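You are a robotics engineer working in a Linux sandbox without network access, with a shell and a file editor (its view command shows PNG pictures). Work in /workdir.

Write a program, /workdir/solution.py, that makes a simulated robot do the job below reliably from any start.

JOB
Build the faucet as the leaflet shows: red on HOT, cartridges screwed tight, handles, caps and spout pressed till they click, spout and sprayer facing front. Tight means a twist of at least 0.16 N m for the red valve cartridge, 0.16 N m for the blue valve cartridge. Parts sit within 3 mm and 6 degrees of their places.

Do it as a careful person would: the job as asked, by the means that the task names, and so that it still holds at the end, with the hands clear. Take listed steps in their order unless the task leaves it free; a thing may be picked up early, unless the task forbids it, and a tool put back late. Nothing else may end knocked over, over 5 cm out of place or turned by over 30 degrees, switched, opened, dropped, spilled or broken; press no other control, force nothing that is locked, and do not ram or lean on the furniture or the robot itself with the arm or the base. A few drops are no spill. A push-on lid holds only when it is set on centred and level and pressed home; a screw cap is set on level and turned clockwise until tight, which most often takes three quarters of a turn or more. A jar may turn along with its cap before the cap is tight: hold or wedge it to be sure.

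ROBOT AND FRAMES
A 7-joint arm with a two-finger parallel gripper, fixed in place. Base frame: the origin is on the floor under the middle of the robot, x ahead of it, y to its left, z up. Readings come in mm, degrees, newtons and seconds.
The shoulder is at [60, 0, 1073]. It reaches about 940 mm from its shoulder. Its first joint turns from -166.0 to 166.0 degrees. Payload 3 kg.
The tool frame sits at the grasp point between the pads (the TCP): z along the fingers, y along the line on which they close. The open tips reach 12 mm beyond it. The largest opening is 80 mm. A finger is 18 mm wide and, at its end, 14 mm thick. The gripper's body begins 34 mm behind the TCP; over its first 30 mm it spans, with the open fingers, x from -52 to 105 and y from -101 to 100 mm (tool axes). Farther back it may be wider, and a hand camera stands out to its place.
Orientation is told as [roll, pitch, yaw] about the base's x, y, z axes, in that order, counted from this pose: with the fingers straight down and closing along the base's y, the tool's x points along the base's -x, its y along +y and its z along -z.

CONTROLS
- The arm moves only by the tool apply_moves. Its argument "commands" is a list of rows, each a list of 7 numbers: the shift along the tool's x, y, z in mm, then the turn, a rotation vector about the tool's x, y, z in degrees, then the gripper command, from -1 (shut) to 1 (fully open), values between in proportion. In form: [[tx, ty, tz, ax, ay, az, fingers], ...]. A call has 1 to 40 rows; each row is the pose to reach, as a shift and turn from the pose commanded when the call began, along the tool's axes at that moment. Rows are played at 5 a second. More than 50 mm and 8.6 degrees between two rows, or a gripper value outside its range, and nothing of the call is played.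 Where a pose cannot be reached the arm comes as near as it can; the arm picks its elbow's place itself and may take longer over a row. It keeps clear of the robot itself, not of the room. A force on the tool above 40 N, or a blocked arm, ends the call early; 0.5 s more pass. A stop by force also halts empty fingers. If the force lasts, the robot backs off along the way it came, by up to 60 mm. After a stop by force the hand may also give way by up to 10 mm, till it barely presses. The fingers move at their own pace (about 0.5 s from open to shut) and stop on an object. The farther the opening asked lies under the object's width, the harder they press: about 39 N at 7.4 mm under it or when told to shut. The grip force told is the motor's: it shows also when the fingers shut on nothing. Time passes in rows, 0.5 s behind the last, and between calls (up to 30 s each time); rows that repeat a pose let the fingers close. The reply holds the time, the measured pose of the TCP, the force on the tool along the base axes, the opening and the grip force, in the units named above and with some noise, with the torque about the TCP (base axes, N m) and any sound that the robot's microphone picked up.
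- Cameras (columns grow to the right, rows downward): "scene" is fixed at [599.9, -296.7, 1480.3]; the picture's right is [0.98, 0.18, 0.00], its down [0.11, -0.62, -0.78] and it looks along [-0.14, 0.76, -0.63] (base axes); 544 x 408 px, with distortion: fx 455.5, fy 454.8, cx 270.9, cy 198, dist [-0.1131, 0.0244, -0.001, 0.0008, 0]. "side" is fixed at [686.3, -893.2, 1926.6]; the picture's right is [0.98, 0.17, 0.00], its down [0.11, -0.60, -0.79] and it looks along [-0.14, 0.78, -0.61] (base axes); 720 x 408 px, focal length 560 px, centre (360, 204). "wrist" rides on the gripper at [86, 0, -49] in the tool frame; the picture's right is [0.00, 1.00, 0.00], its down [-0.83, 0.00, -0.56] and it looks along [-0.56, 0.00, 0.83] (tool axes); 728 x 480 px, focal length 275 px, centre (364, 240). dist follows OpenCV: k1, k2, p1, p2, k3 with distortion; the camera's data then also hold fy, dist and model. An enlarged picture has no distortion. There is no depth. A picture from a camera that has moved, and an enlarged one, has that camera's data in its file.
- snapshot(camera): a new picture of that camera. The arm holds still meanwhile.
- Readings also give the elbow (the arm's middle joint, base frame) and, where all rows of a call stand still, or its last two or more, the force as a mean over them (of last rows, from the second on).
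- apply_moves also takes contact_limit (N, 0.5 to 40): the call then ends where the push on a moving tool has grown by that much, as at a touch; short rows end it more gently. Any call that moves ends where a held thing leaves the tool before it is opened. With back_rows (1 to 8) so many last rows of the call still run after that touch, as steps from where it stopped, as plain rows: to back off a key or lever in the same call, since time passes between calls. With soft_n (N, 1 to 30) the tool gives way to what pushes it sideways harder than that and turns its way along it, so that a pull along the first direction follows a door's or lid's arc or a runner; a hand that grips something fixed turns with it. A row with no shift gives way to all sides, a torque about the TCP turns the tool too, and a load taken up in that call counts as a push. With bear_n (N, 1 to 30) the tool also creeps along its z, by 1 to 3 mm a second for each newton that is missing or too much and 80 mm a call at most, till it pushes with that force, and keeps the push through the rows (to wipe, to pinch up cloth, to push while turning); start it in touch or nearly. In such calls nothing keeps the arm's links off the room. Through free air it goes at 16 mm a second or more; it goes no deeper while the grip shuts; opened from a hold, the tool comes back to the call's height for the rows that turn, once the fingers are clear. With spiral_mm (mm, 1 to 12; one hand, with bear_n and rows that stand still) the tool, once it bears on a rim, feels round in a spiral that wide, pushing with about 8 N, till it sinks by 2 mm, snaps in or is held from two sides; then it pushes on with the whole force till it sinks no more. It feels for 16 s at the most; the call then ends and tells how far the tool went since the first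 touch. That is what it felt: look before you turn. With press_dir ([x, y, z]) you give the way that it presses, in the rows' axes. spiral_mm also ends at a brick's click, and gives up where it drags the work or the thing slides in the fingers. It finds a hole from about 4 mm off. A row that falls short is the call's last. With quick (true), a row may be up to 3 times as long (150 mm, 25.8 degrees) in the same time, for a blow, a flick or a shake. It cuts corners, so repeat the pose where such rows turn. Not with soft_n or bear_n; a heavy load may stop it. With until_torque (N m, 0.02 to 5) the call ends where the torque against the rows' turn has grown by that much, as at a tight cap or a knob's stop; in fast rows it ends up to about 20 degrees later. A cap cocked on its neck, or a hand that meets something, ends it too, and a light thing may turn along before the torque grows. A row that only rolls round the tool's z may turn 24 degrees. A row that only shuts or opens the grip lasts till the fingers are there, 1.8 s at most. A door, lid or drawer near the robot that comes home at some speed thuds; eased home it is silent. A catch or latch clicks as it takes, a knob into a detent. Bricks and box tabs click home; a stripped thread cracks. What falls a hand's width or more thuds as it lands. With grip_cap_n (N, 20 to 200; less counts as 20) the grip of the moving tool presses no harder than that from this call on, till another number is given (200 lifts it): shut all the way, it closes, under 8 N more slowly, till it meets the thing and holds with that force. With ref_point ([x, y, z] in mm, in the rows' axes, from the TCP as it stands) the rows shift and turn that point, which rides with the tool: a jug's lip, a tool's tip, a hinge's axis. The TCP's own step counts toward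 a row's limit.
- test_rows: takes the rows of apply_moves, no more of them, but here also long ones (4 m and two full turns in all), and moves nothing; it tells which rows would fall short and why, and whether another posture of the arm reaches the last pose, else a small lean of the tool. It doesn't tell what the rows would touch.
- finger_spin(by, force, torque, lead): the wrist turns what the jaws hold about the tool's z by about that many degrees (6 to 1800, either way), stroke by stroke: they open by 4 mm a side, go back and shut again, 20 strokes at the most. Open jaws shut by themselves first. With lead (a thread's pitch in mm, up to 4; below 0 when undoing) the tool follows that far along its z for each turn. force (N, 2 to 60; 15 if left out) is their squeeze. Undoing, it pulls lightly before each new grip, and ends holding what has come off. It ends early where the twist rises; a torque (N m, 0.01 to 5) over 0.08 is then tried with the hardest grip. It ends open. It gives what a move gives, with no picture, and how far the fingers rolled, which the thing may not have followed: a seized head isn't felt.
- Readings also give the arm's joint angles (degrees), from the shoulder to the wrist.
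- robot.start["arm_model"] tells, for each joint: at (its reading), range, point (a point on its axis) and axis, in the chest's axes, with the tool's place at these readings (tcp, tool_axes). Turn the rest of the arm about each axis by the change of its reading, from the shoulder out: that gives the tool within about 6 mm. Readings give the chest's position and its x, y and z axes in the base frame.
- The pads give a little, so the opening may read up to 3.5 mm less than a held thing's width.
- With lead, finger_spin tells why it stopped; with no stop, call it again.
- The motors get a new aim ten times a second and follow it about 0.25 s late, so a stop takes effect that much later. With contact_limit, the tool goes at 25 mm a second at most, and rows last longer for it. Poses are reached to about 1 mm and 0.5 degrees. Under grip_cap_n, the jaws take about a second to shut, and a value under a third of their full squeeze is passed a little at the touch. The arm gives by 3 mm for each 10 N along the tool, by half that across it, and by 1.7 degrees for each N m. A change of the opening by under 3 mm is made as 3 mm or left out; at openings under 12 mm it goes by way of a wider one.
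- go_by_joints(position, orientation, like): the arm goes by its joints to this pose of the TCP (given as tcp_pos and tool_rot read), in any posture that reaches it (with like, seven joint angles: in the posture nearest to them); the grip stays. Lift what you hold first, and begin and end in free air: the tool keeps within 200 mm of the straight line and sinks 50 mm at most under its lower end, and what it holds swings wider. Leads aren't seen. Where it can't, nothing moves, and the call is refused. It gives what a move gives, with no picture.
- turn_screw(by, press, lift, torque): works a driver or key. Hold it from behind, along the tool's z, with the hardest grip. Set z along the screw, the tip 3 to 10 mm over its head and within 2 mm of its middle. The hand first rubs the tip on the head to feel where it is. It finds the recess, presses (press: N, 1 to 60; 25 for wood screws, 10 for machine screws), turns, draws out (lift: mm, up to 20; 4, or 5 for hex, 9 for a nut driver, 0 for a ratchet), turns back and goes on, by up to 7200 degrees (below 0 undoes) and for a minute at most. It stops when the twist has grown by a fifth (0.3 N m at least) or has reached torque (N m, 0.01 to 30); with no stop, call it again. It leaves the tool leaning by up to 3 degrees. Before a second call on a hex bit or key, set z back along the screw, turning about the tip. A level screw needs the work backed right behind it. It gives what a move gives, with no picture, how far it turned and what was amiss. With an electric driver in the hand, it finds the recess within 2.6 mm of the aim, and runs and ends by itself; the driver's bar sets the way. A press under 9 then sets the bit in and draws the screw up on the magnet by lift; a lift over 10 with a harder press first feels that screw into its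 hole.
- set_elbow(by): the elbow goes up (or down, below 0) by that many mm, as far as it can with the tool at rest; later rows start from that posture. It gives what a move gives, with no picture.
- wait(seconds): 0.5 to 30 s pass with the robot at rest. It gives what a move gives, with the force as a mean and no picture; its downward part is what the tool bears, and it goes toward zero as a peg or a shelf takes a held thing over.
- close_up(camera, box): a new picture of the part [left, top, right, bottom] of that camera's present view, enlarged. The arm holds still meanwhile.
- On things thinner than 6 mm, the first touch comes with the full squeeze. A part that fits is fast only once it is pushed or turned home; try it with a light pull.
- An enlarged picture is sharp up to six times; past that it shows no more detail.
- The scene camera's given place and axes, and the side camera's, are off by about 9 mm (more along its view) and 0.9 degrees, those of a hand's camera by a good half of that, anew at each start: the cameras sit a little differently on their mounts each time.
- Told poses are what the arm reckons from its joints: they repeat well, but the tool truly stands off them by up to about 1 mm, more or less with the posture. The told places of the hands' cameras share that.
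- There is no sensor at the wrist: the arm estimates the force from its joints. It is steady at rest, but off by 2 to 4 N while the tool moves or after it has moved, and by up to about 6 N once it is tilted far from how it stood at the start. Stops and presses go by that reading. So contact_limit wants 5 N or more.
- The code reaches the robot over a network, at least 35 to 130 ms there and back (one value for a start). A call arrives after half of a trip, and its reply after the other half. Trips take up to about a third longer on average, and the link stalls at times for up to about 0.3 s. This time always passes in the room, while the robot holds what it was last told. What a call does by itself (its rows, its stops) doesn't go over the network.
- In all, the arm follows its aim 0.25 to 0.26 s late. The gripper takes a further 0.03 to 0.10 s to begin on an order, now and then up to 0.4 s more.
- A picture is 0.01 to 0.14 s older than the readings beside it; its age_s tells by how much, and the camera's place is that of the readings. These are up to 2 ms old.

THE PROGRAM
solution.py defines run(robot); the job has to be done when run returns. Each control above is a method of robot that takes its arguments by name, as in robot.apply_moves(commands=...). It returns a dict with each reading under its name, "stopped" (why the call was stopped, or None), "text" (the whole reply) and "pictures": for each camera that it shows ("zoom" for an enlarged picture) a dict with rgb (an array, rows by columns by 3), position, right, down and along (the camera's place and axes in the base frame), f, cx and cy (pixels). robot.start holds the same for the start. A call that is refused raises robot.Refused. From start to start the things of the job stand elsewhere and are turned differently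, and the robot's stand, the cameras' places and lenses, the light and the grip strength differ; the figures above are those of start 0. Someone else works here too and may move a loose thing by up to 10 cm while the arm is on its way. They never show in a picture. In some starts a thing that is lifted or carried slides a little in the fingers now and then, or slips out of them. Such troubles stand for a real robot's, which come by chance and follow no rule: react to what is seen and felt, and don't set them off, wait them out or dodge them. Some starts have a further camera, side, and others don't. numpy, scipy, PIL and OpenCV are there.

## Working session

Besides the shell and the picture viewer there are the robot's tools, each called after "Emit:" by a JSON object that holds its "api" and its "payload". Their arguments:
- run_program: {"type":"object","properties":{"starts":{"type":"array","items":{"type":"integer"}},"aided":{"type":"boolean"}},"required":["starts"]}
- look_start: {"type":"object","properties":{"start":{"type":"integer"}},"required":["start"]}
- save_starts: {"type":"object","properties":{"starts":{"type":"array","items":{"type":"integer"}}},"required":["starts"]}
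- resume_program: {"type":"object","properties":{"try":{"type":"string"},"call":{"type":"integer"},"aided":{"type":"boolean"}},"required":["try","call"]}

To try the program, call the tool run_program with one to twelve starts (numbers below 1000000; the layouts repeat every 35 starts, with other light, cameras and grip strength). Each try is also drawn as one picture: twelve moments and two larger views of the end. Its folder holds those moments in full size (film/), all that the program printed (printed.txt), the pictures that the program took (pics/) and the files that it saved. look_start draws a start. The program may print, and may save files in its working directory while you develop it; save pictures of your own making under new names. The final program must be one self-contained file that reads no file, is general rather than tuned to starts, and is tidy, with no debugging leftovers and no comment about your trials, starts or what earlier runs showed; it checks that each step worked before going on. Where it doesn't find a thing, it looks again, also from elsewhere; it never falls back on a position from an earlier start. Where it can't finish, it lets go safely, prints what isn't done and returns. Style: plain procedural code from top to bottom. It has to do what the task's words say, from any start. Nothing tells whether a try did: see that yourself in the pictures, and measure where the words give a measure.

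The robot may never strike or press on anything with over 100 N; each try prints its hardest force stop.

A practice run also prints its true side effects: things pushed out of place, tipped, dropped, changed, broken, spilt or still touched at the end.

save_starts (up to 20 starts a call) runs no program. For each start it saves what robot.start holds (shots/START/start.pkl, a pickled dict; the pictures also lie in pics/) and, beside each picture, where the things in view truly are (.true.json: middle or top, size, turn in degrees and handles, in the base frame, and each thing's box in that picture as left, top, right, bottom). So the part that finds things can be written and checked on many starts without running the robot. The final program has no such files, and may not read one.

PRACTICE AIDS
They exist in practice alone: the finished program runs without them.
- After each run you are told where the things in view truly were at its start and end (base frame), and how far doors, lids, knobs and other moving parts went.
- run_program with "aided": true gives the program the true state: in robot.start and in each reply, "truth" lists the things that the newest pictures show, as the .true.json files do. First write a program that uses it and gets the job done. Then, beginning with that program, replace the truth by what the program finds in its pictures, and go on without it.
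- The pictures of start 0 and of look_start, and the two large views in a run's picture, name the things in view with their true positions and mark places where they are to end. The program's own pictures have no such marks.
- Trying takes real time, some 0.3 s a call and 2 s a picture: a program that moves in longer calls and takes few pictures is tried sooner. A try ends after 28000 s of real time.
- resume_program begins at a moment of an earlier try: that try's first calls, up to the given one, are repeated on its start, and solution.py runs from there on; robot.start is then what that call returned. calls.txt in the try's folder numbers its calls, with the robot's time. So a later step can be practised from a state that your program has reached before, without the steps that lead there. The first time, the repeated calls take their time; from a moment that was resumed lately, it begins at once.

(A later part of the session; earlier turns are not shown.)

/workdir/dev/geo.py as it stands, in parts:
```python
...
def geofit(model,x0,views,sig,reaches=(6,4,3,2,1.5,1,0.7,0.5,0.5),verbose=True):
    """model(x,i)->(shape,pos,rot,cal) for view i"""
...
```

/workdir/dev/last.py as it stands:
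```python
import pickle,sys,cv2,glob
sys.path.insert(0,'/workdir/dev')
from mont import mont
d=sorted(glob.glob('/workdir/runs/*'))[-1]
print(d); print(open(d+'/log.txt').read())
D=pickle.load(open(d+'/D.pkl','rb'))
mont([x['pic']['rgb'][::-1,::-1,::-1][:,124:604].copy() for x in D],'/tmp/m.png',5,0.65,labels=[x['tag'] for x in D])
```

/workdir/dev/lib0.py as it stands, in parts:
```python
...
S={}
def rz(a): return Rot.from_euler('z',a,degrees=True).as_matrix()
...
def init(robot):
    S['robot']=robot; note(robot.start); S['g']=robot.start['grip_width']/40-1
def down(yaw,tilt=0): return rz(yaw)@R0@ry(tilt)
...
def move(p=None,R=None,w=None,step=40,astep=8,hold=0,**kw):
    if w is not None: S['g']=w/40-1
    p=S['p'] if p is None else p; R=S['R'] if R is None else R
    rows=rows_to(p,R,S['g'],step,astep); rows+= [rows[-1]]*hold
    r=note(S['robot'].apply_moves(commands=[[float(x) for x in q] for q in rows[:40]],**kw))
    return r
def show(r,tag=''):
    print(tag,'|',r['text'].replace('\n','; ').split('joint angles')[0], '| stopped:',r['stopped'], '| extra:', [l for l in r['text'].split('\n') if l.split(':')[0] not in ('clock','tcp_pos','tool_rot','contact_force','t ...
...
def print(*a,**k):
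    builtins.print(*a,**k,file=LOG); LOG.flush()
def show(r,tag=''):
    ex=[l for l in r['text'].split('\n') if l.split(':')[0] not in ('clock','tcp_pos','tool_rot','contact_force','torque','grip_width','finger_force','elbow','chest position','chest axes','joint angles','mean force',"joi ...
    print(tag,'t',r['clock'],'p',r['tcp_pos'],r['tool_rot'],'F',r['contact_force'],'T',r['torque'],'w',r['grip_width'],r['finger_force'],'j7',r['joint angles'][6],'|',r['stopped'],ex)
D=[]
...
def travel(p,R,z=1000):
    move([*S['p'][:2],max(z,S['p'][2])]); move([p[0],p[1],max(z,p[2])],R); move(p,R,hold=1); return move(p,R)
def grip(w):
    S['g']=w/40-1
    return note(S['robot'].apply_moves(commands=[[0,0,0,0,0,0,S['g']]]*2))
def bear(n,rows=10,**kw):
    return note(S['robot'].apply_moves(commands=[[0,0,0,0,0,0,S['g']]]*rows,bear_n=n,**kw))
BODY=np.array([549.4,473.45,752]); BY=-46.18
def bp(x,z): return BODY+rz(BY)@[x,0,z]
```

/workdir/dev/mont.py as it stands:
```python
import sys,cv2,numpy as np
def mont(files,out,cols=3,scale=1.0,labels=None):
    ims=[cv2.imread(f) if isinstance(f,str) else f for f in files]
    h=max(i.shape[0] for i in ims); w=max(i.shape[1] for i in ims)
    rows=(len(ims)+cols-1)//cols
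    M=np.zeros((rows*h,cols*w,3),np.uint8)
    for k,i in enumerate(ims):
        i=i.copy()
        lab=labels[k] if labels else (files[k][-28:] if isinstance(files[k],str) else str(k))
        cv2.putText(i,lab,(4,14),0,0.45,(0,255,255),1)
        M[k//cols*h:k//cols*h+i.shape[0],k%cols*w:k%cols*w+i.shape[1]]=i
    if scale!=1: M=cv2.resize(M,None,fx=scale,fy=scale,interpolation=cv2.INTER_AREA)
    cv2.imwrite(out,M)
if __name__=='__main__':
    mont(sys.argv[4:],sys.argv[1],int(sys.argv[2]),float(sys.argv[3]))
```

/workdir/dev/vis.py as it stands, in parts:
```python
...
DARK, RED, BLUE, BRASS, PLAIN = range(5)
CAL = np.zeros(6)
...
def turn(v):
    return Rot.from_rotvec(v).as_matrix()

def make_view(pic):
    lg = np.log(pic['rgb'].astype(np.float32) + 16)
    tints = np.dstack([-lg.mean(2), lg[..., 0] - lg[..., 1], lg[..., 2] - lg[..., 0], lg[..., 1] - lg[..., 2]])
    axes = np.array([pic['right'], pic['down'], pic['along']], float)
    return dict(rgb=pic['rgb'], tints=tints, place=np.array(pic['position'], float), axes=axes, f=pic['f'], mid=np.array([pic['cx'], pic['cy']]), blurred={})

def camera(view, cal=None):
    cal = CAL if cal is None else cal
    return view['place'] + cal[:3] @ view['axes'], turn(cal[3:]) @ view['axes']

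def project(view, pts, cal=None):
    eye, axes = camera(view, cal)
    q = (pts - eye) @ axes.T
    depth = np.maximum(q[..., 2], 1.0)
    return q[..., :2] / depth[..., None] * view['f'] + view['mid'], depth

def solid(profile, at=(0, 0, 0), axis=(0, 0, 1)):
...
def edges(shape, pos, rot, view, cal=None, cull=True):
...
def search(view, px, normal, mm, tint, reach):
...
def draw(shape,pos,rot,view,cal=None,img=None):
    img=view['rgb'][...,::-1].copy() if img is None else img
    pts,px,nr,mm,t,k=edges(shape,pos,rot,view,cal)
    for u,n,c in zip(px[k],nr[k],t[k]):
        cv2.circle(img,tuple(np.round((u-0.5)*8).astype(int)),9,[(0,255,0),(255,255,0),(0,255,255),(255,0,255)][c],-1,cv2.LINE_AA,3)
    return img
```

View /tmp/m.png

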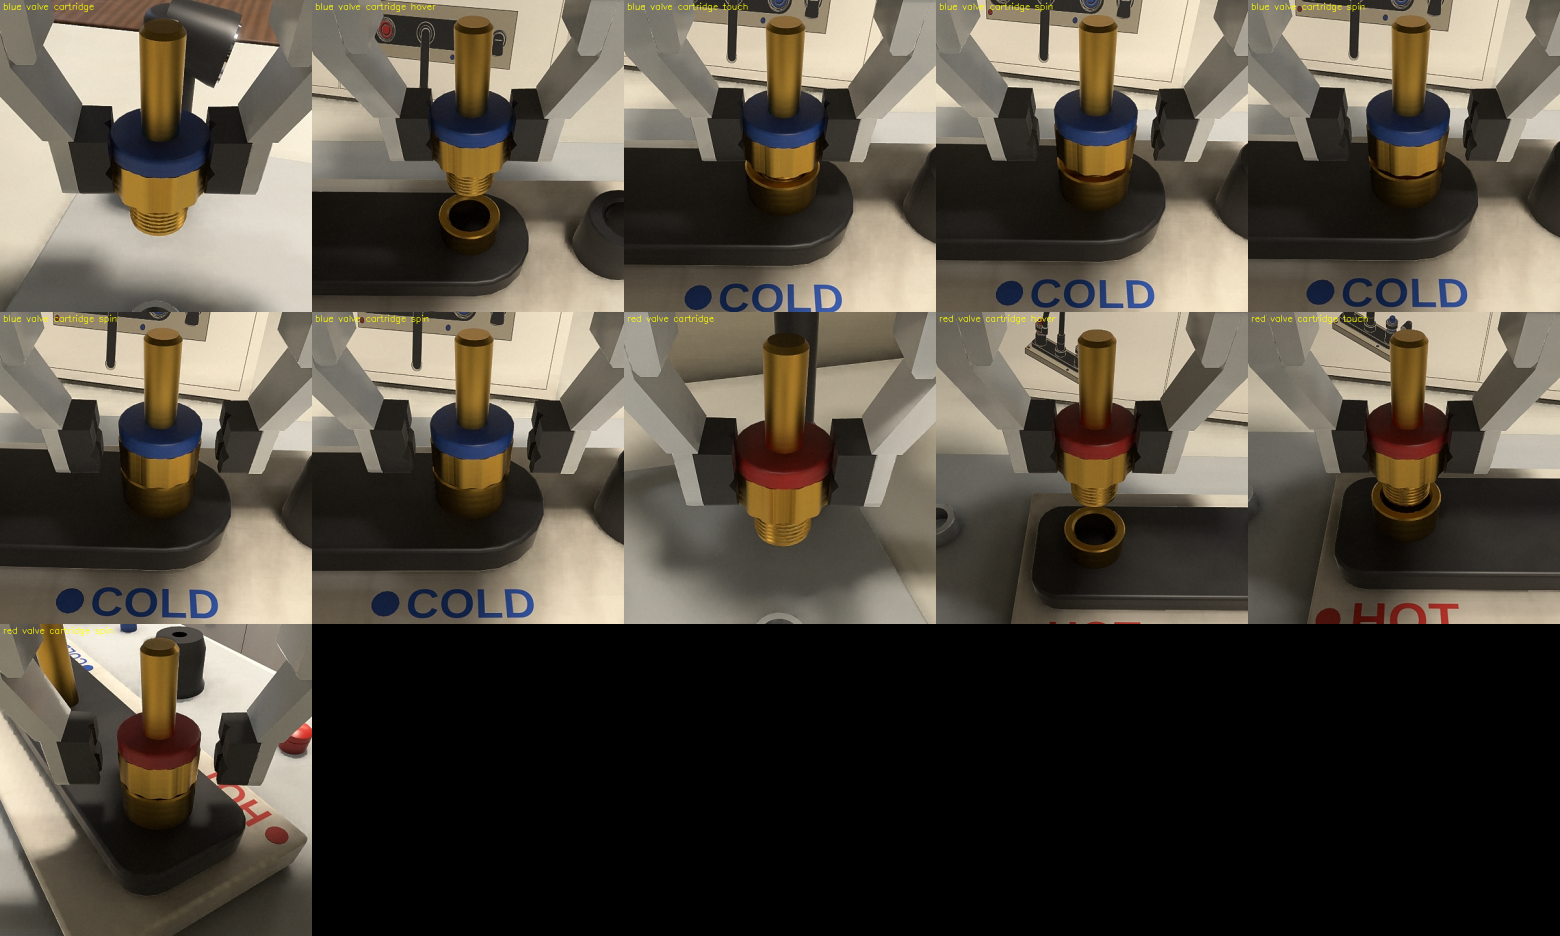

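```bash
cd /workdir; cat >> dev/vis.py <<'E'

def fit(shape, pos, rot, views, slack, reaches, pivot=(0,0,0)):
    pos0, rot0 = np.array(pos, float), rot
    pos = pos0 + rot @ pivot
    pos0 = pos.copy()
    slack = np.array(slack, float) * [1, 1, 1, 0.01745, 0.01745, 0.01745] + 1e-9
    score = 0
    for reach in reaches:
        rows = []
        for v in views:
            pts, px, normal, mm, tint, keep = edges(shape, pos - rot @ pivot, rot, v)
            if 'open' in v:
                keep[keep] = v['open'][px[keep, 1].astype(int), px[keep, 0].astype(int)]
            if keep.sum() < 5:
                continue
            pts, px, normal, mm, tint = pts[keep], px[keep], normal[keep], mm[keep], tint[keep]
            shift, trust = search(v, px, normal, mm, tint, reach)
            g = np.c_[normal, -(normal * (px - v['mid'])).sum(1) / v['f']] @ camera(v)[1]
            rows.append(np.c_[g, np.cross(pts - pos, g), shift * mm, trust])
        if not rows: break
        rows = np.vstack(rows)
        jac, miss, trust = rows[:, :6] * slack, rows[:, 6], rows[:, 7]
        off = np.r_[pos - pos0, Rot.from_matrix(rot @ rot0.T).as_rotvec()] / slack
        d = np.zeros(6)
        for k in range(8):
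            e = miss - jac @ d
            w = 4 * trust / (1 + (e / (reach * (0.6 if k < 3 else 0.3))) ** 2) ** 2
            d = np.linalg.solve((jac.T * w) @ jac + np.eye(6), (jac.T * w) @ miss - off)
        pos, rot = pos + d[:3] * slack[:3], turn(d[3:] * slack[3:]) @ rot
        score = np.mean(trust * (abs(miss - jac @ d) < 0.5))
    return pos - rot @ pivot, rot, score

def cap_shape(c): return [solid([(0,0,c),(9.3,0,c),(9.3,10.8,c),(6.5,12.8,c),(3.2,13.7,c),(0,14,c)])]
def handle_shape(c): return [solid([(0,0,DARK),(13.1,0,DARK),(13.1,.8,c),(13.1,7.3,DARK),(21.9,14.5,DARK),(21.9,26.6,DARK),(18.5,31.3,DARK),(16.5,31.3,c),(12.3,31.3,DARK),(4,31.3,BRASS),(4,38,BRASS),(3,39,BRASS),(0,39,BRASS)])]
def cartridge_shape(c): return [solid([(0,0,BRASS),(8,0,BRASS),(8.7,1,BRASS),(8.7,14,BRASS),(13.5,14,BRASS),(13.5,26,c),(13.4,30.3,c),(12.7,31,c),(4.9,31,BRASS),(4.9,52,BRASS),(3.9,53,BRASS),(0,53,BRASS)])]
COLLAR=[solid([(0,0,DARK),(21.8,0,DARK),(21.8,17.4,DARK),(21.2,18,DARK),(0,18,DARK)])]
COVER=[solid([(0,0,DARK),(23.6,0,DARK),(23.6,2.5,DARK),(21.4,6.6,DARK),(21.3,28.2,DARK),(17.3,36.3,DARK),(0,36.3,DARK)])]
def spout_shape():
    hub,hz,tr,zc,Rr,zn,nr,nl=14.8,50.7,10.1,151,58,113,12.2,24
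    sh=[solid([(0,0,DARK),(hub,0,DARK),(hub,hz,DARK),(tr,hz+4,DARK),(tr,zc,PLAIN),(0,zc,PLAIN)]),
        solid([(0,zn,DARK),(nr,zn,DARK),(nr,zn+nl,DARK),(tr,zn+nl,DARK),(tr,zc,PLAIN),(0,zc,PLAIN)],(0,-2*Rr,0))]
    A=np.linspace(0,np.pi,13); P=np.c_[0*A,-Rr+Rr*np.cos(A),zc+Rr*np.sin(A)]
    for a,b in zip(P,P[1:]):
        L=np.linalg.norm(b-a); sh.append(solid([(0,0,PLAIN),(tr-.01,0,PLAIN),(tr,0.01,DARK),(tr,L,PLAIN),(0,L,PLAIN)],a,b-a))
    return sh
SPOUT=spout_shape()
SPRAYER=[solid([(0,0,DARK),(10,0,DARK),(10,23,DARK),(14.8,23,DARK),(14.8,32.4,DARK),(12.4,35.6,DARK),(13.3,103.5,DARK),(10.3,107.5,DARK),(0,107.5,DARK)]),
     solid([(0,0,DARK),(10.7,0,DARK),(14.6,30.9,DARK),(12,30.9,PLAIN),(0,30.9,PLAIN)],(0,1.5,102.6),(0,-np.cos(.276),-np.sin(.276)))]
def seat(x): return solid([(0,36.3,PLAIN),(13.7,36.3,BRASS),(13.7,49.8,BRASS),(13,50.5,BRASS),(10.4,50.5,BRASS),(9.7,49.8,PLAIN),(9.7,37.3,PLAIN),(0,37.3,PLAIN)],(x,0,0))
def dot(x,c): return solid([(0,21.3,PLAIN),(6,21.3,PLAIN),(6,22.3,PLAIN),(4.9,22.3,c),(0,22.3,c)],(x,-41.8,0))
BODYS=[seat(-135),seat(65),solid([(0,36.3,PLAIN),(7.7,36.3,BRASS),(7.7,78.7,BRASS),(6.7,79.7,BRASS),(0,79.7,BRASS)],(-35,0,0)),
      solid([(0,22.3,DARK),(18.8,22.3,DARK),(18.8,47.3,DARK),(18.1,48,DARK),(0,48,DARK)],(140,0,0)),dot(-166,RED),dot(34,BLUE)]
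CAMAXES=np.array([[0,1,0],[-.827,0,-.562],[-.562,0,.827]])
def finger_mask(view,w):
    R=view['axes'].T@CAMAXES; p=view['place']-R@[86,0,-49]
    m=np.ones(view['rgb'].shape[:2],np.uint8)
    for s in(1,-1):
        for ys,zs in (((-1,16),(-10,14)),((6,28),(-36,-8))):
            P=np.array([(x,s*(w/2+y),z) for x in(-11,11) for y in ys for z in zs])@R.T+p
            cv2.fillConvexPoly(m,cv2.convexHull(project(view,P)[0].astype(np.int32)),0)
    view['open']=m>0; view['tool']=(p,R)
    return view
E
cat > dev/e6.py <<'E'
CAL[:]=np.r_[1.52,0.87,-4.02,np.radians([-0.22,0.3,0.17])]
def see(tag,P,size):
    keep(tag,P,size); return finger_mask(make_view(D[-1]['pic']),S['r']['grip_width'])
def mark(shape,p,R,v):
    D[-1]['raw']=D[-1].get('raw',D[-1]['pic']['rgb'])
    D[-1]['pic']=dict(D[-1]['pic'],rgb=draw(shape,p,R,v,img=D[-1]['pic']['rgb'][...,::-1].copy())[...,::-1]); pickle.dump(D,open('D.pkl','wb'))
def do(n,shape,P,Rp,gp,Rg,x,z0,Rq=None,size=80,w=62,force=20,look=0):
    """P,Rp: part pose; gp: grasp point in part; z0: bottom height above the board at hover"""
    G=P+Rp@gp
    grip(w); travel(G-Rg[:,2]*60,Rg,1010); show(move(G,Rg,step=15,hold=1,contact_limit=10),'down'); show(grip(0),'grip')
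    hp,hR=S['R'].T@(P-S['p']),S['R'].T@Rp
    show(move(S['p']+[0,0,70],step=15,hold=1),'lift')
    v=see(n,S['p']+S['R']@(hp+hR@[0,0,look]) if look else S['p'],size); p,R=v['tool']
    q,Q,sc=fit(shape,p+R@hp,R@hR,[v],[3,3,3,5,5,3],(4,3,2,1.2,.8),gp); mark(shape,q,Q,v)
    print('inhand',(R.T@(q-p)-hp).round(2),Rot.from_matrix(R.T@Q@hR.T).as_rotvec(degrees=True).round(1),sc)
    hp,hR=R.T@(q-p),R.T@Q
    Rt=down(BY+90) if Rq is None else Rq@hR.T
    travel(bp(x,z0)-Rt@hp,Rt,1010 if n[0]!='g' else 1080)
    v=see(n+' hover',bp(x,z0),110); v0=finger_mask(make_view(robot_.snapshot(camera='wrist')['pictures']['wrist']),S['r']['grip_width']); p,R=v['tool']
    q,Q,sc=fit(shape,p+R@hp,R@hR,[v,v0],[2,2,1,3,3,3],(2,1.2,.8),gp); mark(shape,q,Q,v)
    b,B,sb=fit(BODYS[2:] if n!='x' else BODYS,BODY,rz(BY),[v,v0],[3,3,.5,0,0,1],(3,2,1.2,.8))
    print('hover',(R.T@(q-p)-hp).round(2),Rot.from_matrix(R.T@Q@hR.T).as_rotvec(degrees=True).round(1),sc,'body',b.round(2),sb)
    d=b+B@[x,0,z0]-q; print('corr',d.round(2))
    show(move(S['p']+d),'aligned'); off=S['p'][2]-z0; print('TCP z for bottom at board:',off)
    show(move(S['p']-[0,0,75],step=3,contact_limit=5),'touch'); print('bottom',S['p'][2]-off); tr(n)
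    for f in (6,12,force):
        show(bear(f,8),'bear%d'%f); print('bottom',S['p'][2]-off); tr(n)
    see(n+' done',bp(x,z0-10),110)
    show(grip(w),'open'); move(S['p']-S['R'][:,2]*60); tr(n)
def run(robot):
    global robot_; robot_=robot
    init(robot); tr()
    T=S['truth']
    def at(n,k=0):
        t=[t for t in T if t['name']==n][k]; return np.array([*t['centre'][:2],752.])
    R=down(BY+90); I=rz(BY)
    do('valve cover',COVER,np.array([477,382,752.]),I,[0,0,22],R,65,95)
    do('blue ringed handle',handle_shape(BLUE),at('blue ringed handle'),I,[0,0,24],R,65,97)
    do('blue index cap',cap_shape(BLUE),at('blue index cap'),I,[0,0,14.],R,65,120,w=36,size=50)
    do('spout collar',COLLAR,at('spout collar'),I,[0,0,14],R,-35,88)
E
cat dev/lib0.py dev/vis.py dev/e6.py > solution.py; rm -f /tmp/m.png; tail -3 runs/009_start0/calls.txt
```

```text
63 222.9 s close_up
64 224.2 s apply_moves
65 225.5 s apply_moves
```

Emit:
{"api": "resume_program", "payload": {"try": "009_start0", "call": 65, "aided": true}}

```text
start 0: the program ran to its end; ended at 364 s after 113 calls; force stops 0; side effects: none; picture: runs/010_start0/film.png
truly, at the start (base frame, mm): faucet body middle [549.0, 473.0, 792.0], turned -46.0 degrees; valve cover middle [240.0, 472.0, 764.0], turned 133.0 degrees; valve cover middle [477.0, 382.0, 770.0], turned -149.0 degrees; spout collar middle [243.0, 610.0, 761.0], turned 36.0 degrees; side sprayer middle [822.0, 264.0, 808.0], turned -46.0 degrees; red valve cartridge middle [412.0, 674.0, 778.0], turned -46.0 degrees; red ringed handle middle [303.0, 549.0, 771.0], turned -46.0 degrees; red index cap middle [383.0, 455.0, 759.0], turned 20.0 degrees; blue valve cartridge middle [744.0, 327.0, 778.0], turned -46.0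 degrees; blue ringed handle middle [614.0, 224.0, 771.0], turned -46.0 degrees; blue index cap middle [554.0, 258.0, 759.0], turned -126.0 degrees; gooseneck spout middle [320.0, 739.0, 860.0], turned -46.0 degrees; gray kit board middle [520.0, 445.0, 763.0], turned -46.0 degrees
truly, at the end (base frame, mm): faucet body middle [549.0, 473.0, 792.0], turned -46.0 degrees; valve cover middle [239.0, 471.0, 764.0], turned 133.0 degrees; valve cover middle [595.0, 426.0, 806.0], turned -149.0 degrees; spout collar middle [524.0, 497.0, 797.0], turned 35.0 degrees; side sprayer middle [822.0, 264.0, 808.0], turned -46.0 degrees; red valve cartridge middle [455.0, 569.0, 815.0], turned -62.0 degrees; red ringed handle middle [303.0, 549.0, 771.0], turned -46.0 degrees; red index cap middle [383.0, 455.0, 759.0], turned 20.0 degrees; blue valve cartridge middle [594.0, 426.0, 815.0], turned 30.0 degrees; blue ringed handle middle [594.0, 426.0, 844.0], turned -51.0 degrees; blue index cap middle [594.0, 426.0, 863.0], turned -126.0 degrees; gooseneck spout middle [320.0, 739.0, 860.0], turned -47.0 degrees; gray kit board middle [520.0, 445.0, 763.0], turned -46.0 degrees; faucet leaflet middle [732.0, 714.0, 873.0], turned -58.0 degrees
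```

```bash
cd /workdir; python3 dev/last.py | sed 's/stopped in row \([0-9]*\): the force on the tool changed by as much as was asked; the commanded pose now lies on the row.s line, as far along as the tool got/TOUCH/g'
```

```text
/workdir/runs/010_start0
down t 238.3 p [477.5, 382.4, 774.1] [-0.1, 0.0, 43.9] F [1.7, -0.7, 0.1] T [0.01, 0.19, 0.01] w 62.3 0.1 j7 -20.1 | None []
grip t 239.9 p [477.2, 382.1, 774.2] [0.0, 0.1, 43.9] F [0.8, -0.9, 0.8] T [0.14, -0.16, 0.09] w 43.5 39.3 j7 -20.2 | None []
lift t 241.7 p [476.9, 381.9, 844.3] [0.0, 0.1, 43.9] F [0.7, -0.2, 0.8] T [0.17, 0.13, -0.09] w 43.5 39.4 j7 -15.5 | None []
inhand [ 1.14 -0.06  0.07] [-0.5  0.9 -0. ] 0.970505439628989
hover [-0.01 -0.06  0.01] [ 0.2  0.1 -0. ] 0.7883297742297084 body [549.04 473.19 751.91] 0.7177022714409735
corr [ 0.32 -0.78 -0.4 ]
aligned t 248.8 p [595.1, 426.5, 869.1] [0.0, 0.4, 43.8] F [1.1, 0.7, 0.9] T [0.15, 0.16, -0.02] w 43.5 39.5 j7 -19.3 | None []
TCP z for bottom at board: 774.1
touch t 254.0 p [595.4, 426.3, 810.2] [0.0, 0.3, 43.8] F [-0.5, -0.9, 1.5] T [0.16, -0.06, 0.04] w 43.5 38.7 j7 -20.3 | TOUCH ["TOUCH"]
bottom 36.10000000000002
   TRUE valve cover [239.0, 471.0, 764.0] 133.0 20 [740.0, 788.0] {}
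   TRUE valve cover [595.0, 426.0, 806.0] -149.0 0 [788.0, 824.0] {}
bear6 t 256.5 p [595.5, 426.4, 810.1] [-0.1, 0.1, 43.8] F [-2.5, -2.1, 7.2] T [0.16, -0.15, 0.02] w 43.5 38.9 j7 -20.3 | None []
bottom 36.0
   TRUE valve cover [239.0, 471.0, 764.0] 133.0 20 [740.0, 788.0] {}
   TRUE valve cover [595.0, 426.0, 806.0] -149.0 0 [788.0, 824.0] {}
bear12 t 258.9 p [595.5, 426.5, 810.1] [-0.1, 0.1, 43.8] F [-4.8, -4.1, 13.0] T [0.13, -0.15, 0.03] w 43.5 38.8 j7 -20.2 | None []
bottom 36.0
   TRUE valve cover [239.0, 471.0, 764.0] 133.0 20 [740.0, 788.0] {}
   TRUE valve cover [595.0, 426.0, 806.0] -149.0 0 [788.0, 824.0] {}
bear20 t 261.3 p [595.6, 426.6, 810.1] [-0.1, 0.1, 43.8] F [-9.7, -6.6, 19.8] T [0.1, -0.39, -0.1] w 43.5 39.1 j7 -20.2 | None []
bottom 36.0
   TRUE valve cover [239.0, 471.0, 764.0] 133.0 20 [740.0, 788.0] {}
   TRUE valve cover [595.0, 426.0, 806.0] -149.0 0 [788.0, 824.0] {}
open t 263.2 p [596.6, 426.7, 810.1] [-0.1, 0.0, 43.8] F [-0.8, -0.5, 0.8] T [0.12, -0.14, -0.05] w 62.3 0.0 j7 -20.1 | None []
   TRUE valve cover [239.0, 471.0, 764.0] 133.0 20 [740.0, 788.0] {}
   TRUE valve cover [595.0, 426.0, 806.0] -149.0 0 [788.0, 824.0] {}
down t 274.6 p [615.1, 224.3, 776.2] [0.1, -0.1, 43.8] F [0.4, 1.5, 0.3] T [-0.23, 0.13, 0.24] w 62.3 0.1 j7 -42.2 | None []
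grip t 275.8 p [615.1, 224.3, 776.1] [0.1, -0.1, 43.8] F [0.3, 1.6, 0.3] T [-0.24, 0.11, 0.23] w 43.5 39.0 j7 -42.2 | None []
lift t 277.6 p [615.1, 224.2, 846.4] [0.1, -0.1, 43.8] F [0.8, -0.1, 0.6] T [0.06, 0.03, 0.22] w 43.5 39.4 j7 -39.1 | None []
inhand [ 0.8   0.11 -0.19] [-0.2 -1.3 -0. ] 0.8287348207086325
hover [ 0.75 -0.07 -0.2 ] [ 0.3  1.1 -0. ] 0.8556976742843014 body [549.2  473.11 751.7 ] 0.7247811218363143
corr [ 0.15 -0.16 -1.19]
aligned t 285.0 p [595.3, 427.5, 871.9] [-0.1, -0.2, 43.9] F [0.4, 0.1, 0.0] T [-0.02, 0.11, 0.01] w 43.5 38.9 j7 -18.5 | None []
TCP z for bottom at board: 774.9
touch t 286.6 p [595.0, 427.1, 864.1] [-0.1, -0.2, 43.9] F [-1.1, -0.2, 0.8] T [0.25, -0.05, 0.21] w 43.5 39.0 j7 -18.6 | TOUCH ["TOUCH"]
bottom 89.20000000000005
   TRUE blue ringed handle [595.0, 427.0, 859.0] -46.0 0 [840.0, 879.0] {}
bear6 t 289.0 p [595.1, 427.0, 864.0] [-0.1, -0.2, 43.8] F [-2.7, -1.6, 6.0] T [0.2, -0.01, 0.2] w 43.5 39.2 j7 -18.6 | None []
bottom 89.10000000000002
   TRUE blue ringed handle [595.0, 427.0, 859.0] -46.0 0 [840.0, 879.0] {}
bear12 t 291.4 p [595.2, 427.0, 863.9] [-0.2, -0.1, 43.8] F [-4.2, -2.9, 11.5] T [0.14, 0.08, 0.19] w 43.5 39.2 j7 -18.6 | None []
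bottom 89.0
   TRUE blue ringed handle [595.0, 427.0, 859.0] -46.0 0 [839.0, 879.0] {}
bear20 t 293.7 p [596.4, 428.3, 862.8] [-0.1, -0.2, 43.8] F [-5.2, -3.2, 19.0] T [-0.04, 0.15, 0.05] w 43.5 39.3 j7 -18.5 | None []
bottom 87.89999999999998
   TRUE blue ringed handle [596.0, 428.0, 858.0] -46.0 5 [837.0, 880.0] {}
open t 295.8 p [596.4, 428.2, 862.7] [-0.1, -0.2, 43.9] F [0.1, 0.1, 0.6] T [0.16, -0.06, 0.09] w 61.4 0.1 j7 -18.5 | None []
   TRUE blue ringed handle [594.0, 426.0, 846.0] -52.0 0 [826.0, 865.0] {}
down t 307.1 p [553.9, 258.9, 765.8] [0.0, 0.0, 43.8] F [-0.2, 0.5, 1.5] T [0.08, -0.01, -0.05] w 35.4 0.0 j7 -37.1 | None []
grip t 308.3 p [553.9, 258.9, 765.8] [0.0, 0.0, 43.8] F [-0.5, 0.0, 1.2] T [0.16, -0.08, -0.07] w 17.9 39.4 j7 -37.1 | None []
lift t 310.1 p [553.8, 258.8, 835.7] [0.0, 0.0, 43.8] F [-0.4, 0.0, 1.3] T [0.03, 0.1, -0.03] w 17.9 38.7 j7 -33.1 | None []
inhand [ 1.38 -0.14 -2.1 ] [ 0.2 -1.8 -0. ] 0.7493603423885677
hover [ 0.59 -0.06  0.03] [-0.   0.3 -0. ] 0.7613245284427768 body [549.   472.82 751.68] 0.6957406819806571
corr [ 0.55  0.09 -0.96]
aligned t 317.3 p [595.9, 427.7, 883.3] [0.0, 0.0, 43.9] F [0.2, -0.1, 0.5] T [0.16, -0.07, -0.18] w 17.9 39.1 j7 -18.1 | None []
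TCP z for bottom at board: 763.3
touch t 318.9 p [595.5, 428.0, 877.7] [0.0, 0.0, 43.8] F [0.5, -0.6, 0.7] T [0.2, 0.06, -0.2] w 17.9 39.1 j7 -18.1 | TOUCH ["TOUCH"]
bottom 114.40000000000009
   TRUE blue index cap [595.0, 428.0, 872.0] -126.0 0 [865.0, 879.0] {}
bear6 t 321.2 p [595.7, 427.2, 876.3] [0.0, 0.1, 43.8] F [-1.9, -3.0, 5.0] T [0.15, 0.07, -0.2] w 17.9 39.5 j7 -18.2 | None []
bottom 113.0
   TRUE blue index cap [595.0, 427.0, 871.0] -126.0 0 [863.0, 878.0] {}
bear12 t 323.6 p [594.9, 426.7, 870.3] [0.1, 0.2, 43.8] F [-6.6, -4.3, 10.8] T [0.08, -0.02, 0.03] w 17.9 39.4 j7 -18.2 | None ['heard: snap']
bottom 107.0
   TRUE blue index cap [595.0, 426.0, 864.0] -126.0 1 [857.0, 872.0] {}
bear20 t 325.9 p [594.7, 426.6, 868.9] [0.1, -0.2, 43.8] F [-11.0, -7.0, 19.6] T [0.11, -0.01, 0.0] w 17.9 38.7 j7 -18.4 | None ['heard: snap']
bottom 105.60000000000002
   TRUE blue index cap [594.0, 426.0, 863.0] -125.0 1 [856.0, 871.0] {}
open t 328.2 p [594.6, 426.6, 868.9] [0.2, -0.5, 43.8] F [-0.5, -0.3, 1.3] T [0.13, 0.01, -0.03] w 35.9 0.2 j7 -18.4 | None []
   TRUE blue index cap [594.0, 426.0, 863.0] -125.0 0 [856.0, 871.0] {}
down t 340.3 p [242.6, 610.0, 766.3] [0.3, 0.3, 43.8] F [1.6, 0.0, 2.1] T [0.1, 0.11, 0.01] w 61.9 0.0 j7 17.6 | None []
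grip t 341.6 p [242.6, 609.9, 766.4] [0.3, 0.3, 43.8] F [1.5, 0.3, 2.2] T [0.06, 0.13, 0.02] w 43.0 38.7 j7 17.6 | None []
lift t 343.4 p [241.4, 609.8, 836.7] [0.3, 0.4, 43.8] F [-0.8, -0.6, 0.1] T [0.07, -0.08, -0.04] w 43.0 39.2 j7 18.8 | None []
inhand [-0.33  0.12  0.23] [-0.   0.6  0. ] 1.0
hover [-0.15 -0.03  0.03] [ 0.1 -0.1 -0. ] 0.9399866183166918 body [549.25 473.03 751.71] 0.6524627009589298
corr [-0.75 -1.11 -0.34]
aligned t 351.3 p [524.2, 497.3, 854.9] [-0.1, 0.1, 43.8] F [0.1, 0.9, 0.9] T [0.08, -0.13, -0.27] w 43.0 38.8 j7 -9.2 | None []
TCP z for bottom at board: 766.9
touch t 353.9 p [524.1, 497.7, 834.1] [-0.6, 0.0, 43.7] F [-1.3, 0.2, 1.5] T [0.08, -0.2, -0.07] w 43.0 38.7 j7 -9.0 | TOUCH ["TOUCH"]
bottom 67.20000000000005
   TRUE spout collar [524.0, 498.0, 829.0] 36.0 1 [819.0, 838.0] {}
bear6 t 356.3 p [524.1, 497.5, 833.6] [-0.8, -0.1, 43.9] F [-1.0, 0.0, 5.8] T [-0.07, -0.33, -0.21] w 43.0 39.1 j7 -9.1 | None []
bottom 66.70000000000005
   TRUE spout collar [524.0, 498.0, 828.0] 36.0 1 [819.0, 838.0] {}
bear12 t 358.6 p [524.4, 497.7, 832.2] [-1.6, -0.2, 43.9] F [-0.2, -1.8, 12.0] T [-0.4, -0.55, 0.0] w 43.0 39.5 j7 -8.5 | None []
bottom 65.30000000000007
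   TRUE spout collar [525.0, 498.0, 827.0] 36.0 2 [817.0, 837.0] {}
bear20 t 361.0 p [524.3, 498.1, 829.8] [-2.5, -0.4, 44.0] F [-4.0, -2.2, 18.7] T [-1.04, -0.85, -0.21] w 43.0 38.6 j7 -7.9 | None []
bottom 62.89999999999998
   TRUE spout collar [525.0, 498.0, 824.0] 36.0 3 [814.0, 835.0] {}
open t 362.5 p [525.0, 498.6, 829.6] [-2.5, -0.7, 43.7] F [-3.1, 0.5, 18.3] T [-1.16, -1.29, -0.23] w 62.1 0.0 j7 -7.6 | None []
   TRUE spout collar [524.0, 497.0, 797.0] 35.0 0 [788.0, 806.0] {}
```

View /tmp/m.png

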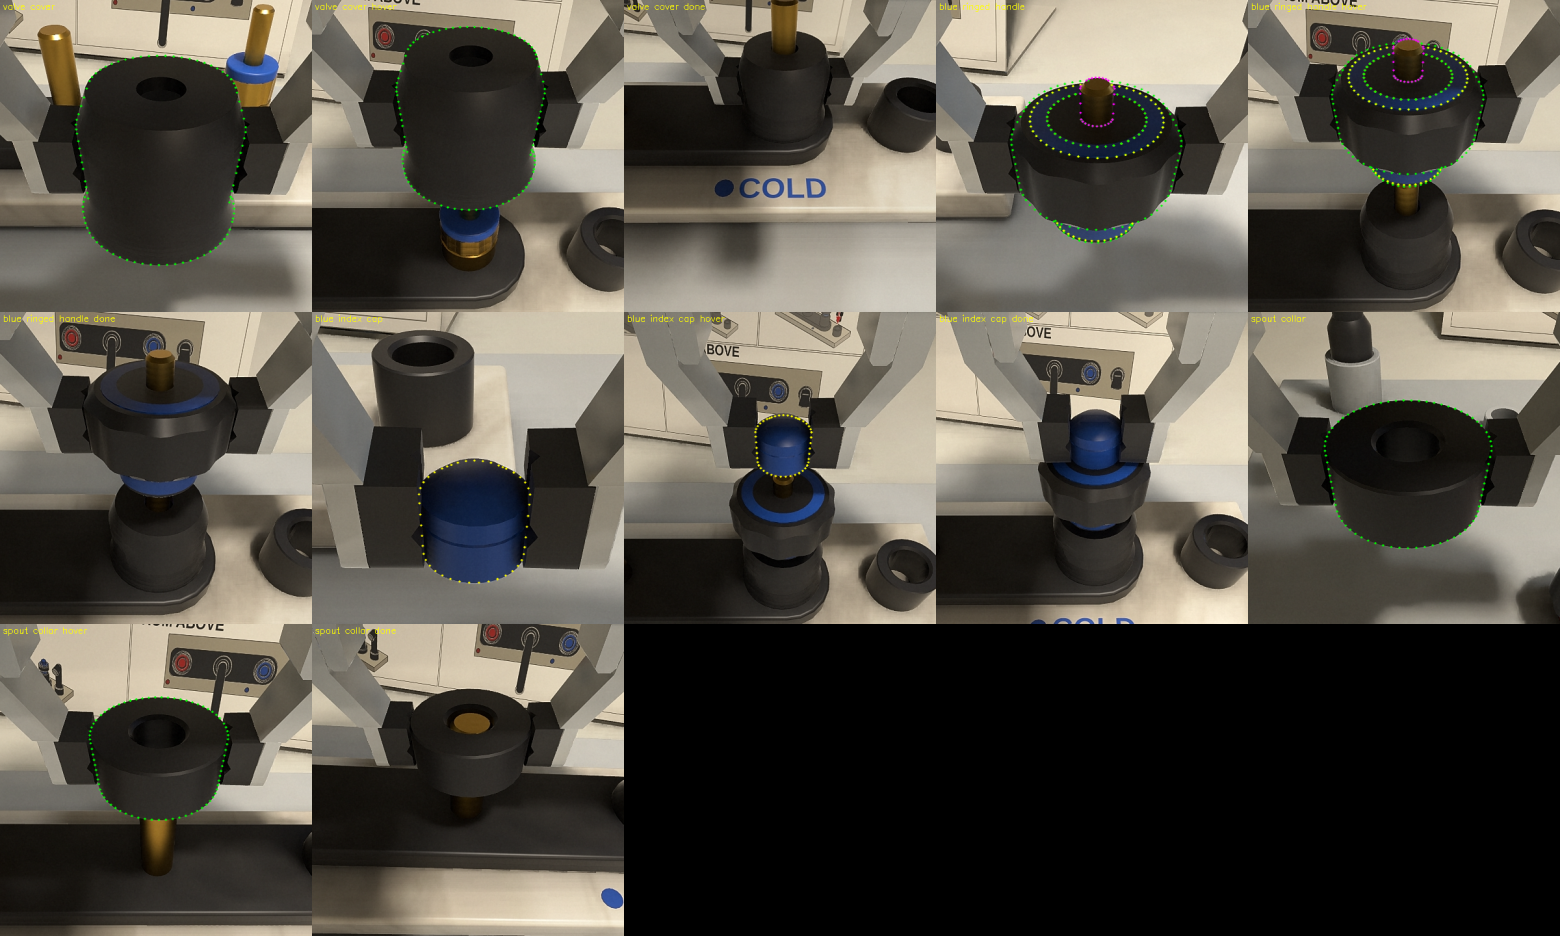

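```bash
cd /workdir; cat > dev/e7.py <<'E'
def orbit(n,P,h,size,w):
    grip(w); travel(P+[0,0,h+70],down(BY+90),930)
    for dy,dz,tilt in [(0,70,0),(0,25,0),(0,0,0),(-90,0,0),(-90,50,0),(90,50,0),(90,0,0),(170,0,0),(170,25,0),(0,60,-25),(0,50,25)]:
        R=down(BY+90+dy,tilt)
        if tilt: move(P+[0,0,h+70],down(BY+90))
        move(P+[0,0,h]-R[:,2]*dz,R,hold=1); keep(n,P+[0,0,h*.8],size)
    move(P+[0,0,h+80],down(BY+90))
def shift(P,R,h,Q):
    grip(62); travel(P+[0,0,h+60],R,1000); move(P+[0,0,h],R,step=15,contact_limit=10); grip(0); move(S['p']+[0,0,50],step=15)
    travel(Q+[0,0,h+8],down(BY+90),1000); move(Q+[0,0,h-5],step=3,contact_limit=5); grip(62); move(S['p']+[0,0,70])
def run(robot):
    init(robot)
    T=S['truth']
    def at(n,k=0):
        t=[t for t in T if t['name']==n][k]; return np.array([*t['centre'][:2],752.])
    move(S['p'],down(BY+90))
    orbit('cover',np.array([477,382,752.]),22,70,70)
    orbit('cap',at('blue index cap'),15,40,50)
    orbit('handle',at('blue ringed handle'),24,70,70)
    Q=BODY+rz(BY)@[90,-170,0]
    shift(at('spout collar'),down(BY+90),14,Q); orbit('collar',Q,14,65,62)
    Q=BODY+rz(BY)@[310,-130,0]
    shift(at('blue valve cartridge'),down(BY+15),28,Q); orbit('cart',Q,28,80,60)
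E
cat dev/lib0.py dev/e7.py > solution.py
```

```text
(no output)
```

Emit:
{"api": "run_program", "payload": {"starts": [0], "aided": true}}

```text
start 0: the program ran to its end; ended at 216 s after 181 calls; force stops 0; side effects: none; picture: runs/011_start0/film.png
truly, at the start (base frame, mm): faucet body middle [549.0, 473.0, 792.0], turned -46.0 degrees; valve cover middle [240.0, 472.0, 764.0], turned 133.0 degrees; valve cover middle [477.0, 382.0, 770.0], turned -149.0 degrees; spout collar middle [243.0, 610.0, 761.0], turned 36.0 degrees; side sprayer middle [822.0, 264.0, 808.0], turned -46.0 degrees; red valve cartridge middle [412.0, 674.0, 778.0], turned -46.0 degrees; red ringed handle middle [303.0, 549.0, 771.0], turned -46.0 degrees; red index cap middle [383.0, 455.0, 759.0], turned 20.0 degrees; blue valve cartridge middle [744.0, 327.0, 778.0], turned -46.0 degrees; blue ringed handle middle [614.0, 224.0, 771.0], turned -46.0 degrees; blue index cap middle [554.0, 258.0, 759.0], turned -126.0 degrees; gooseneck spout middle [320.0, 739.0, 860.0], turned -46.0 degrees; gray kit board middle [520.0, 445.0, 763.0], turned -46.0 degrees
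truly, at the end (base frame, mm): faucet body middle [549.0, 473.0, 792.0], turned -46.0 degrees; valve cover middle [240.0, 471.0, 764.0], turned 133.0 degrees; valve cover middle [477.0, 382.0, 770.0], turned -149.0 degrees; spout collar middle [489.0, 291.0, 761.0], turned 35.0 degrees; side sprayer middle [822.0, 264.0, 808.0], turned -46.0 degrees; red valve cartridge middle [412.0, 674.0, 778.0], turned -46.0 degrees; red ringed handle middle [303.0, 549.0, 771.0], turned -46.0 degrees; red index cap middle [383.0, 455.0, 759.0], turned 20.0 degrees; blue valve cartridge middle [671.0, 160.0, 778.0], turned 29.0 degrees; blue ringed handle middle [614.0, 224.0, 771.0], turned -46.0 degrees; blue index cap middle [596.0, 298.0, 759.0], turned -127.0 degrees; gooseneck spout middle [320.0, 739.0, 860.0], turned -46.0 degrees; gray kit board middle [520.0, 445.0, 763.0], turned -46.0 degrees
```

```bash
cd /workdir; cat > dev/ba3.py <<'E'
from geo import *
import geo
from mont import mont
import pickle,sys,glob
np.set_printoptions(suppress=True,precision=2,linewidth=150)
D=pickle.load(open(glob.glob('runs/011*')[0]+'/D.pkl','rb'))
cal=np.r_[1.52,0.87,-4.02,np.radians([-0.22,0.3,0.17])]
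c=BLUE
def cap(g): return [solid([(0,0,c),(g[0],0,c),(g[0],g[1],c),(6.5,g[2],c),(3.2,g[3],c),(0,g[3]+.3,c)])]
def handle(g): return [solid([(0,0,DARK),(g[0],0,DARK),(g[0],g[1],c),(g[0],g[2],DARK),(g[3],g[4],DARK),(g[3],g[5],DARK),(g[6],g[7],DARK),(g[8],g[7],c),(g[9],g[7],DARK),(g[10],g[7],BRASS),(g[10],g[11]-1,BRASS),(g[10]-1,g[11],BRASS),(0,g[11],BRASS)])]
def collar(g): return [solid([(0,0,DARK),(g[0],0,DARK),(g[0],g[1]-.6,DARK),(g[0]-.6,g[1],DARK),(0,g[1],DARK)])]
def cover(g): return [solid([(0,0,DARK),(g[0],0,DARK),(g[0],g[1],DARK),(g[2],g[3],DARK),(g[4],g[5],DARK),(g[6],g[7],DARK),(0,g[7],DARK)])]
def cart(g): return [solid([(0,0,BRASS),(g[7]-.7,0,BRASS),(g[7],1,BRASS),(g[7],g[1],BRASS),(g[0],g[1],BRASS),(g[0],g[2],c),(g[3],g[4]-.7,c),(g[3]-.7,g[4],c),(g[5],g[4],BRASS),(g[5],g[6]-1,BRASS),(g[5]-1,g[6],BRASS),(0,g[6],BRASS)])]
M={'cap':(cap,[9.5,10.8,12.8,13.7]),'handle':(handle,[13.1,.8,7.3,21.9,14.5,26.6,18.5,31.3,16.5,12.3,4,39]),'collar':(collar,[22,18]),
'cover':(cover,[23.6,2.5,21.4,6.6,21.3,28.2,17.3,36.3]),'cart':(cart,[13.5,14,26,13.4,31,4.9,53,8.7])}
ims=[]
oe=geo.edges
def masked(sh,p,R,v,cal,cull=True):
    o=list(oe(sh,p,R,v,cal,cull)); k=o[5]; k[k]=v['open'][o[1][k,1].astype(int),o[1][k,0].astype(int)]; return o
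geo.edges=masked
CAL[:]=cal
for n,(f,g0) in M.items():
    ds=[d for d in D if d['tag']==n]; V=[finger_mask(make_view(d['pic']),d['w']) for d in ds]
    p=ds[2]['p'].copy(); p[2]=752
    x0=np.r_[p,cal,g0]; sig=np.r_[3,3,3,2,2,2,.005,.005,.005,np.full(len(g0),.5)]
    def model(x,i): return f(x[9:]),x[:3],np.eye(3),x[3:9]
    x=geofit(model,x0,V,sig,(3,2,1.2,.8,.5,.4,.4),verbose=False)
    print(n,x[:3],x[3:6],np.degrees(x[6:9]),x[9:])
    sh,p,R,cc=model(x,0)
    ims+= [draw(sh,p,R,V[i],cc)[::-1,::-1][:,124:604].copy() for i in (2,9)]
mont(ims,'/tmp/m.png',4,0.9)
E
time python3 dev/ba3.py
```

```text
cap [554.01 259.45 752.28] [ 1.81  0.68 -4.04] [-0.27  0.32  0.19] [ 9.53 10.94 12.92 13.7 ]
handle [553.36 258.76 752.06] [ 1.7   0.89 -3.96] [-0.22  0.29  0.18] [13.09  0.8   7.3  21.89 14.5  26.59 18.5  31.3  16.5  12.3   4.   39.  ]
collar [489.64 291.89 752.67] [ 1.59  0.87 -5.  ] [-0.2   0.29  0.19] [21.9  17.69]
cover [477.31 382.35 752.32] [ 1.56  1.25 -5.38] [-0.37  0.29  0.19] [23.99  2.55 21.53  6.6  21.49 28.14 17.76 36.38]
cart [671.29 160.79 751.73] [ 1.69  0.77 -4.41] [-0.26  0.34  0.2 ] [13.42 14.14 25.89 13.31 30.6   4.88 53.11  8.74]
real	0m11.271s
user	0m10.788s
sys	0m0.470s
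```

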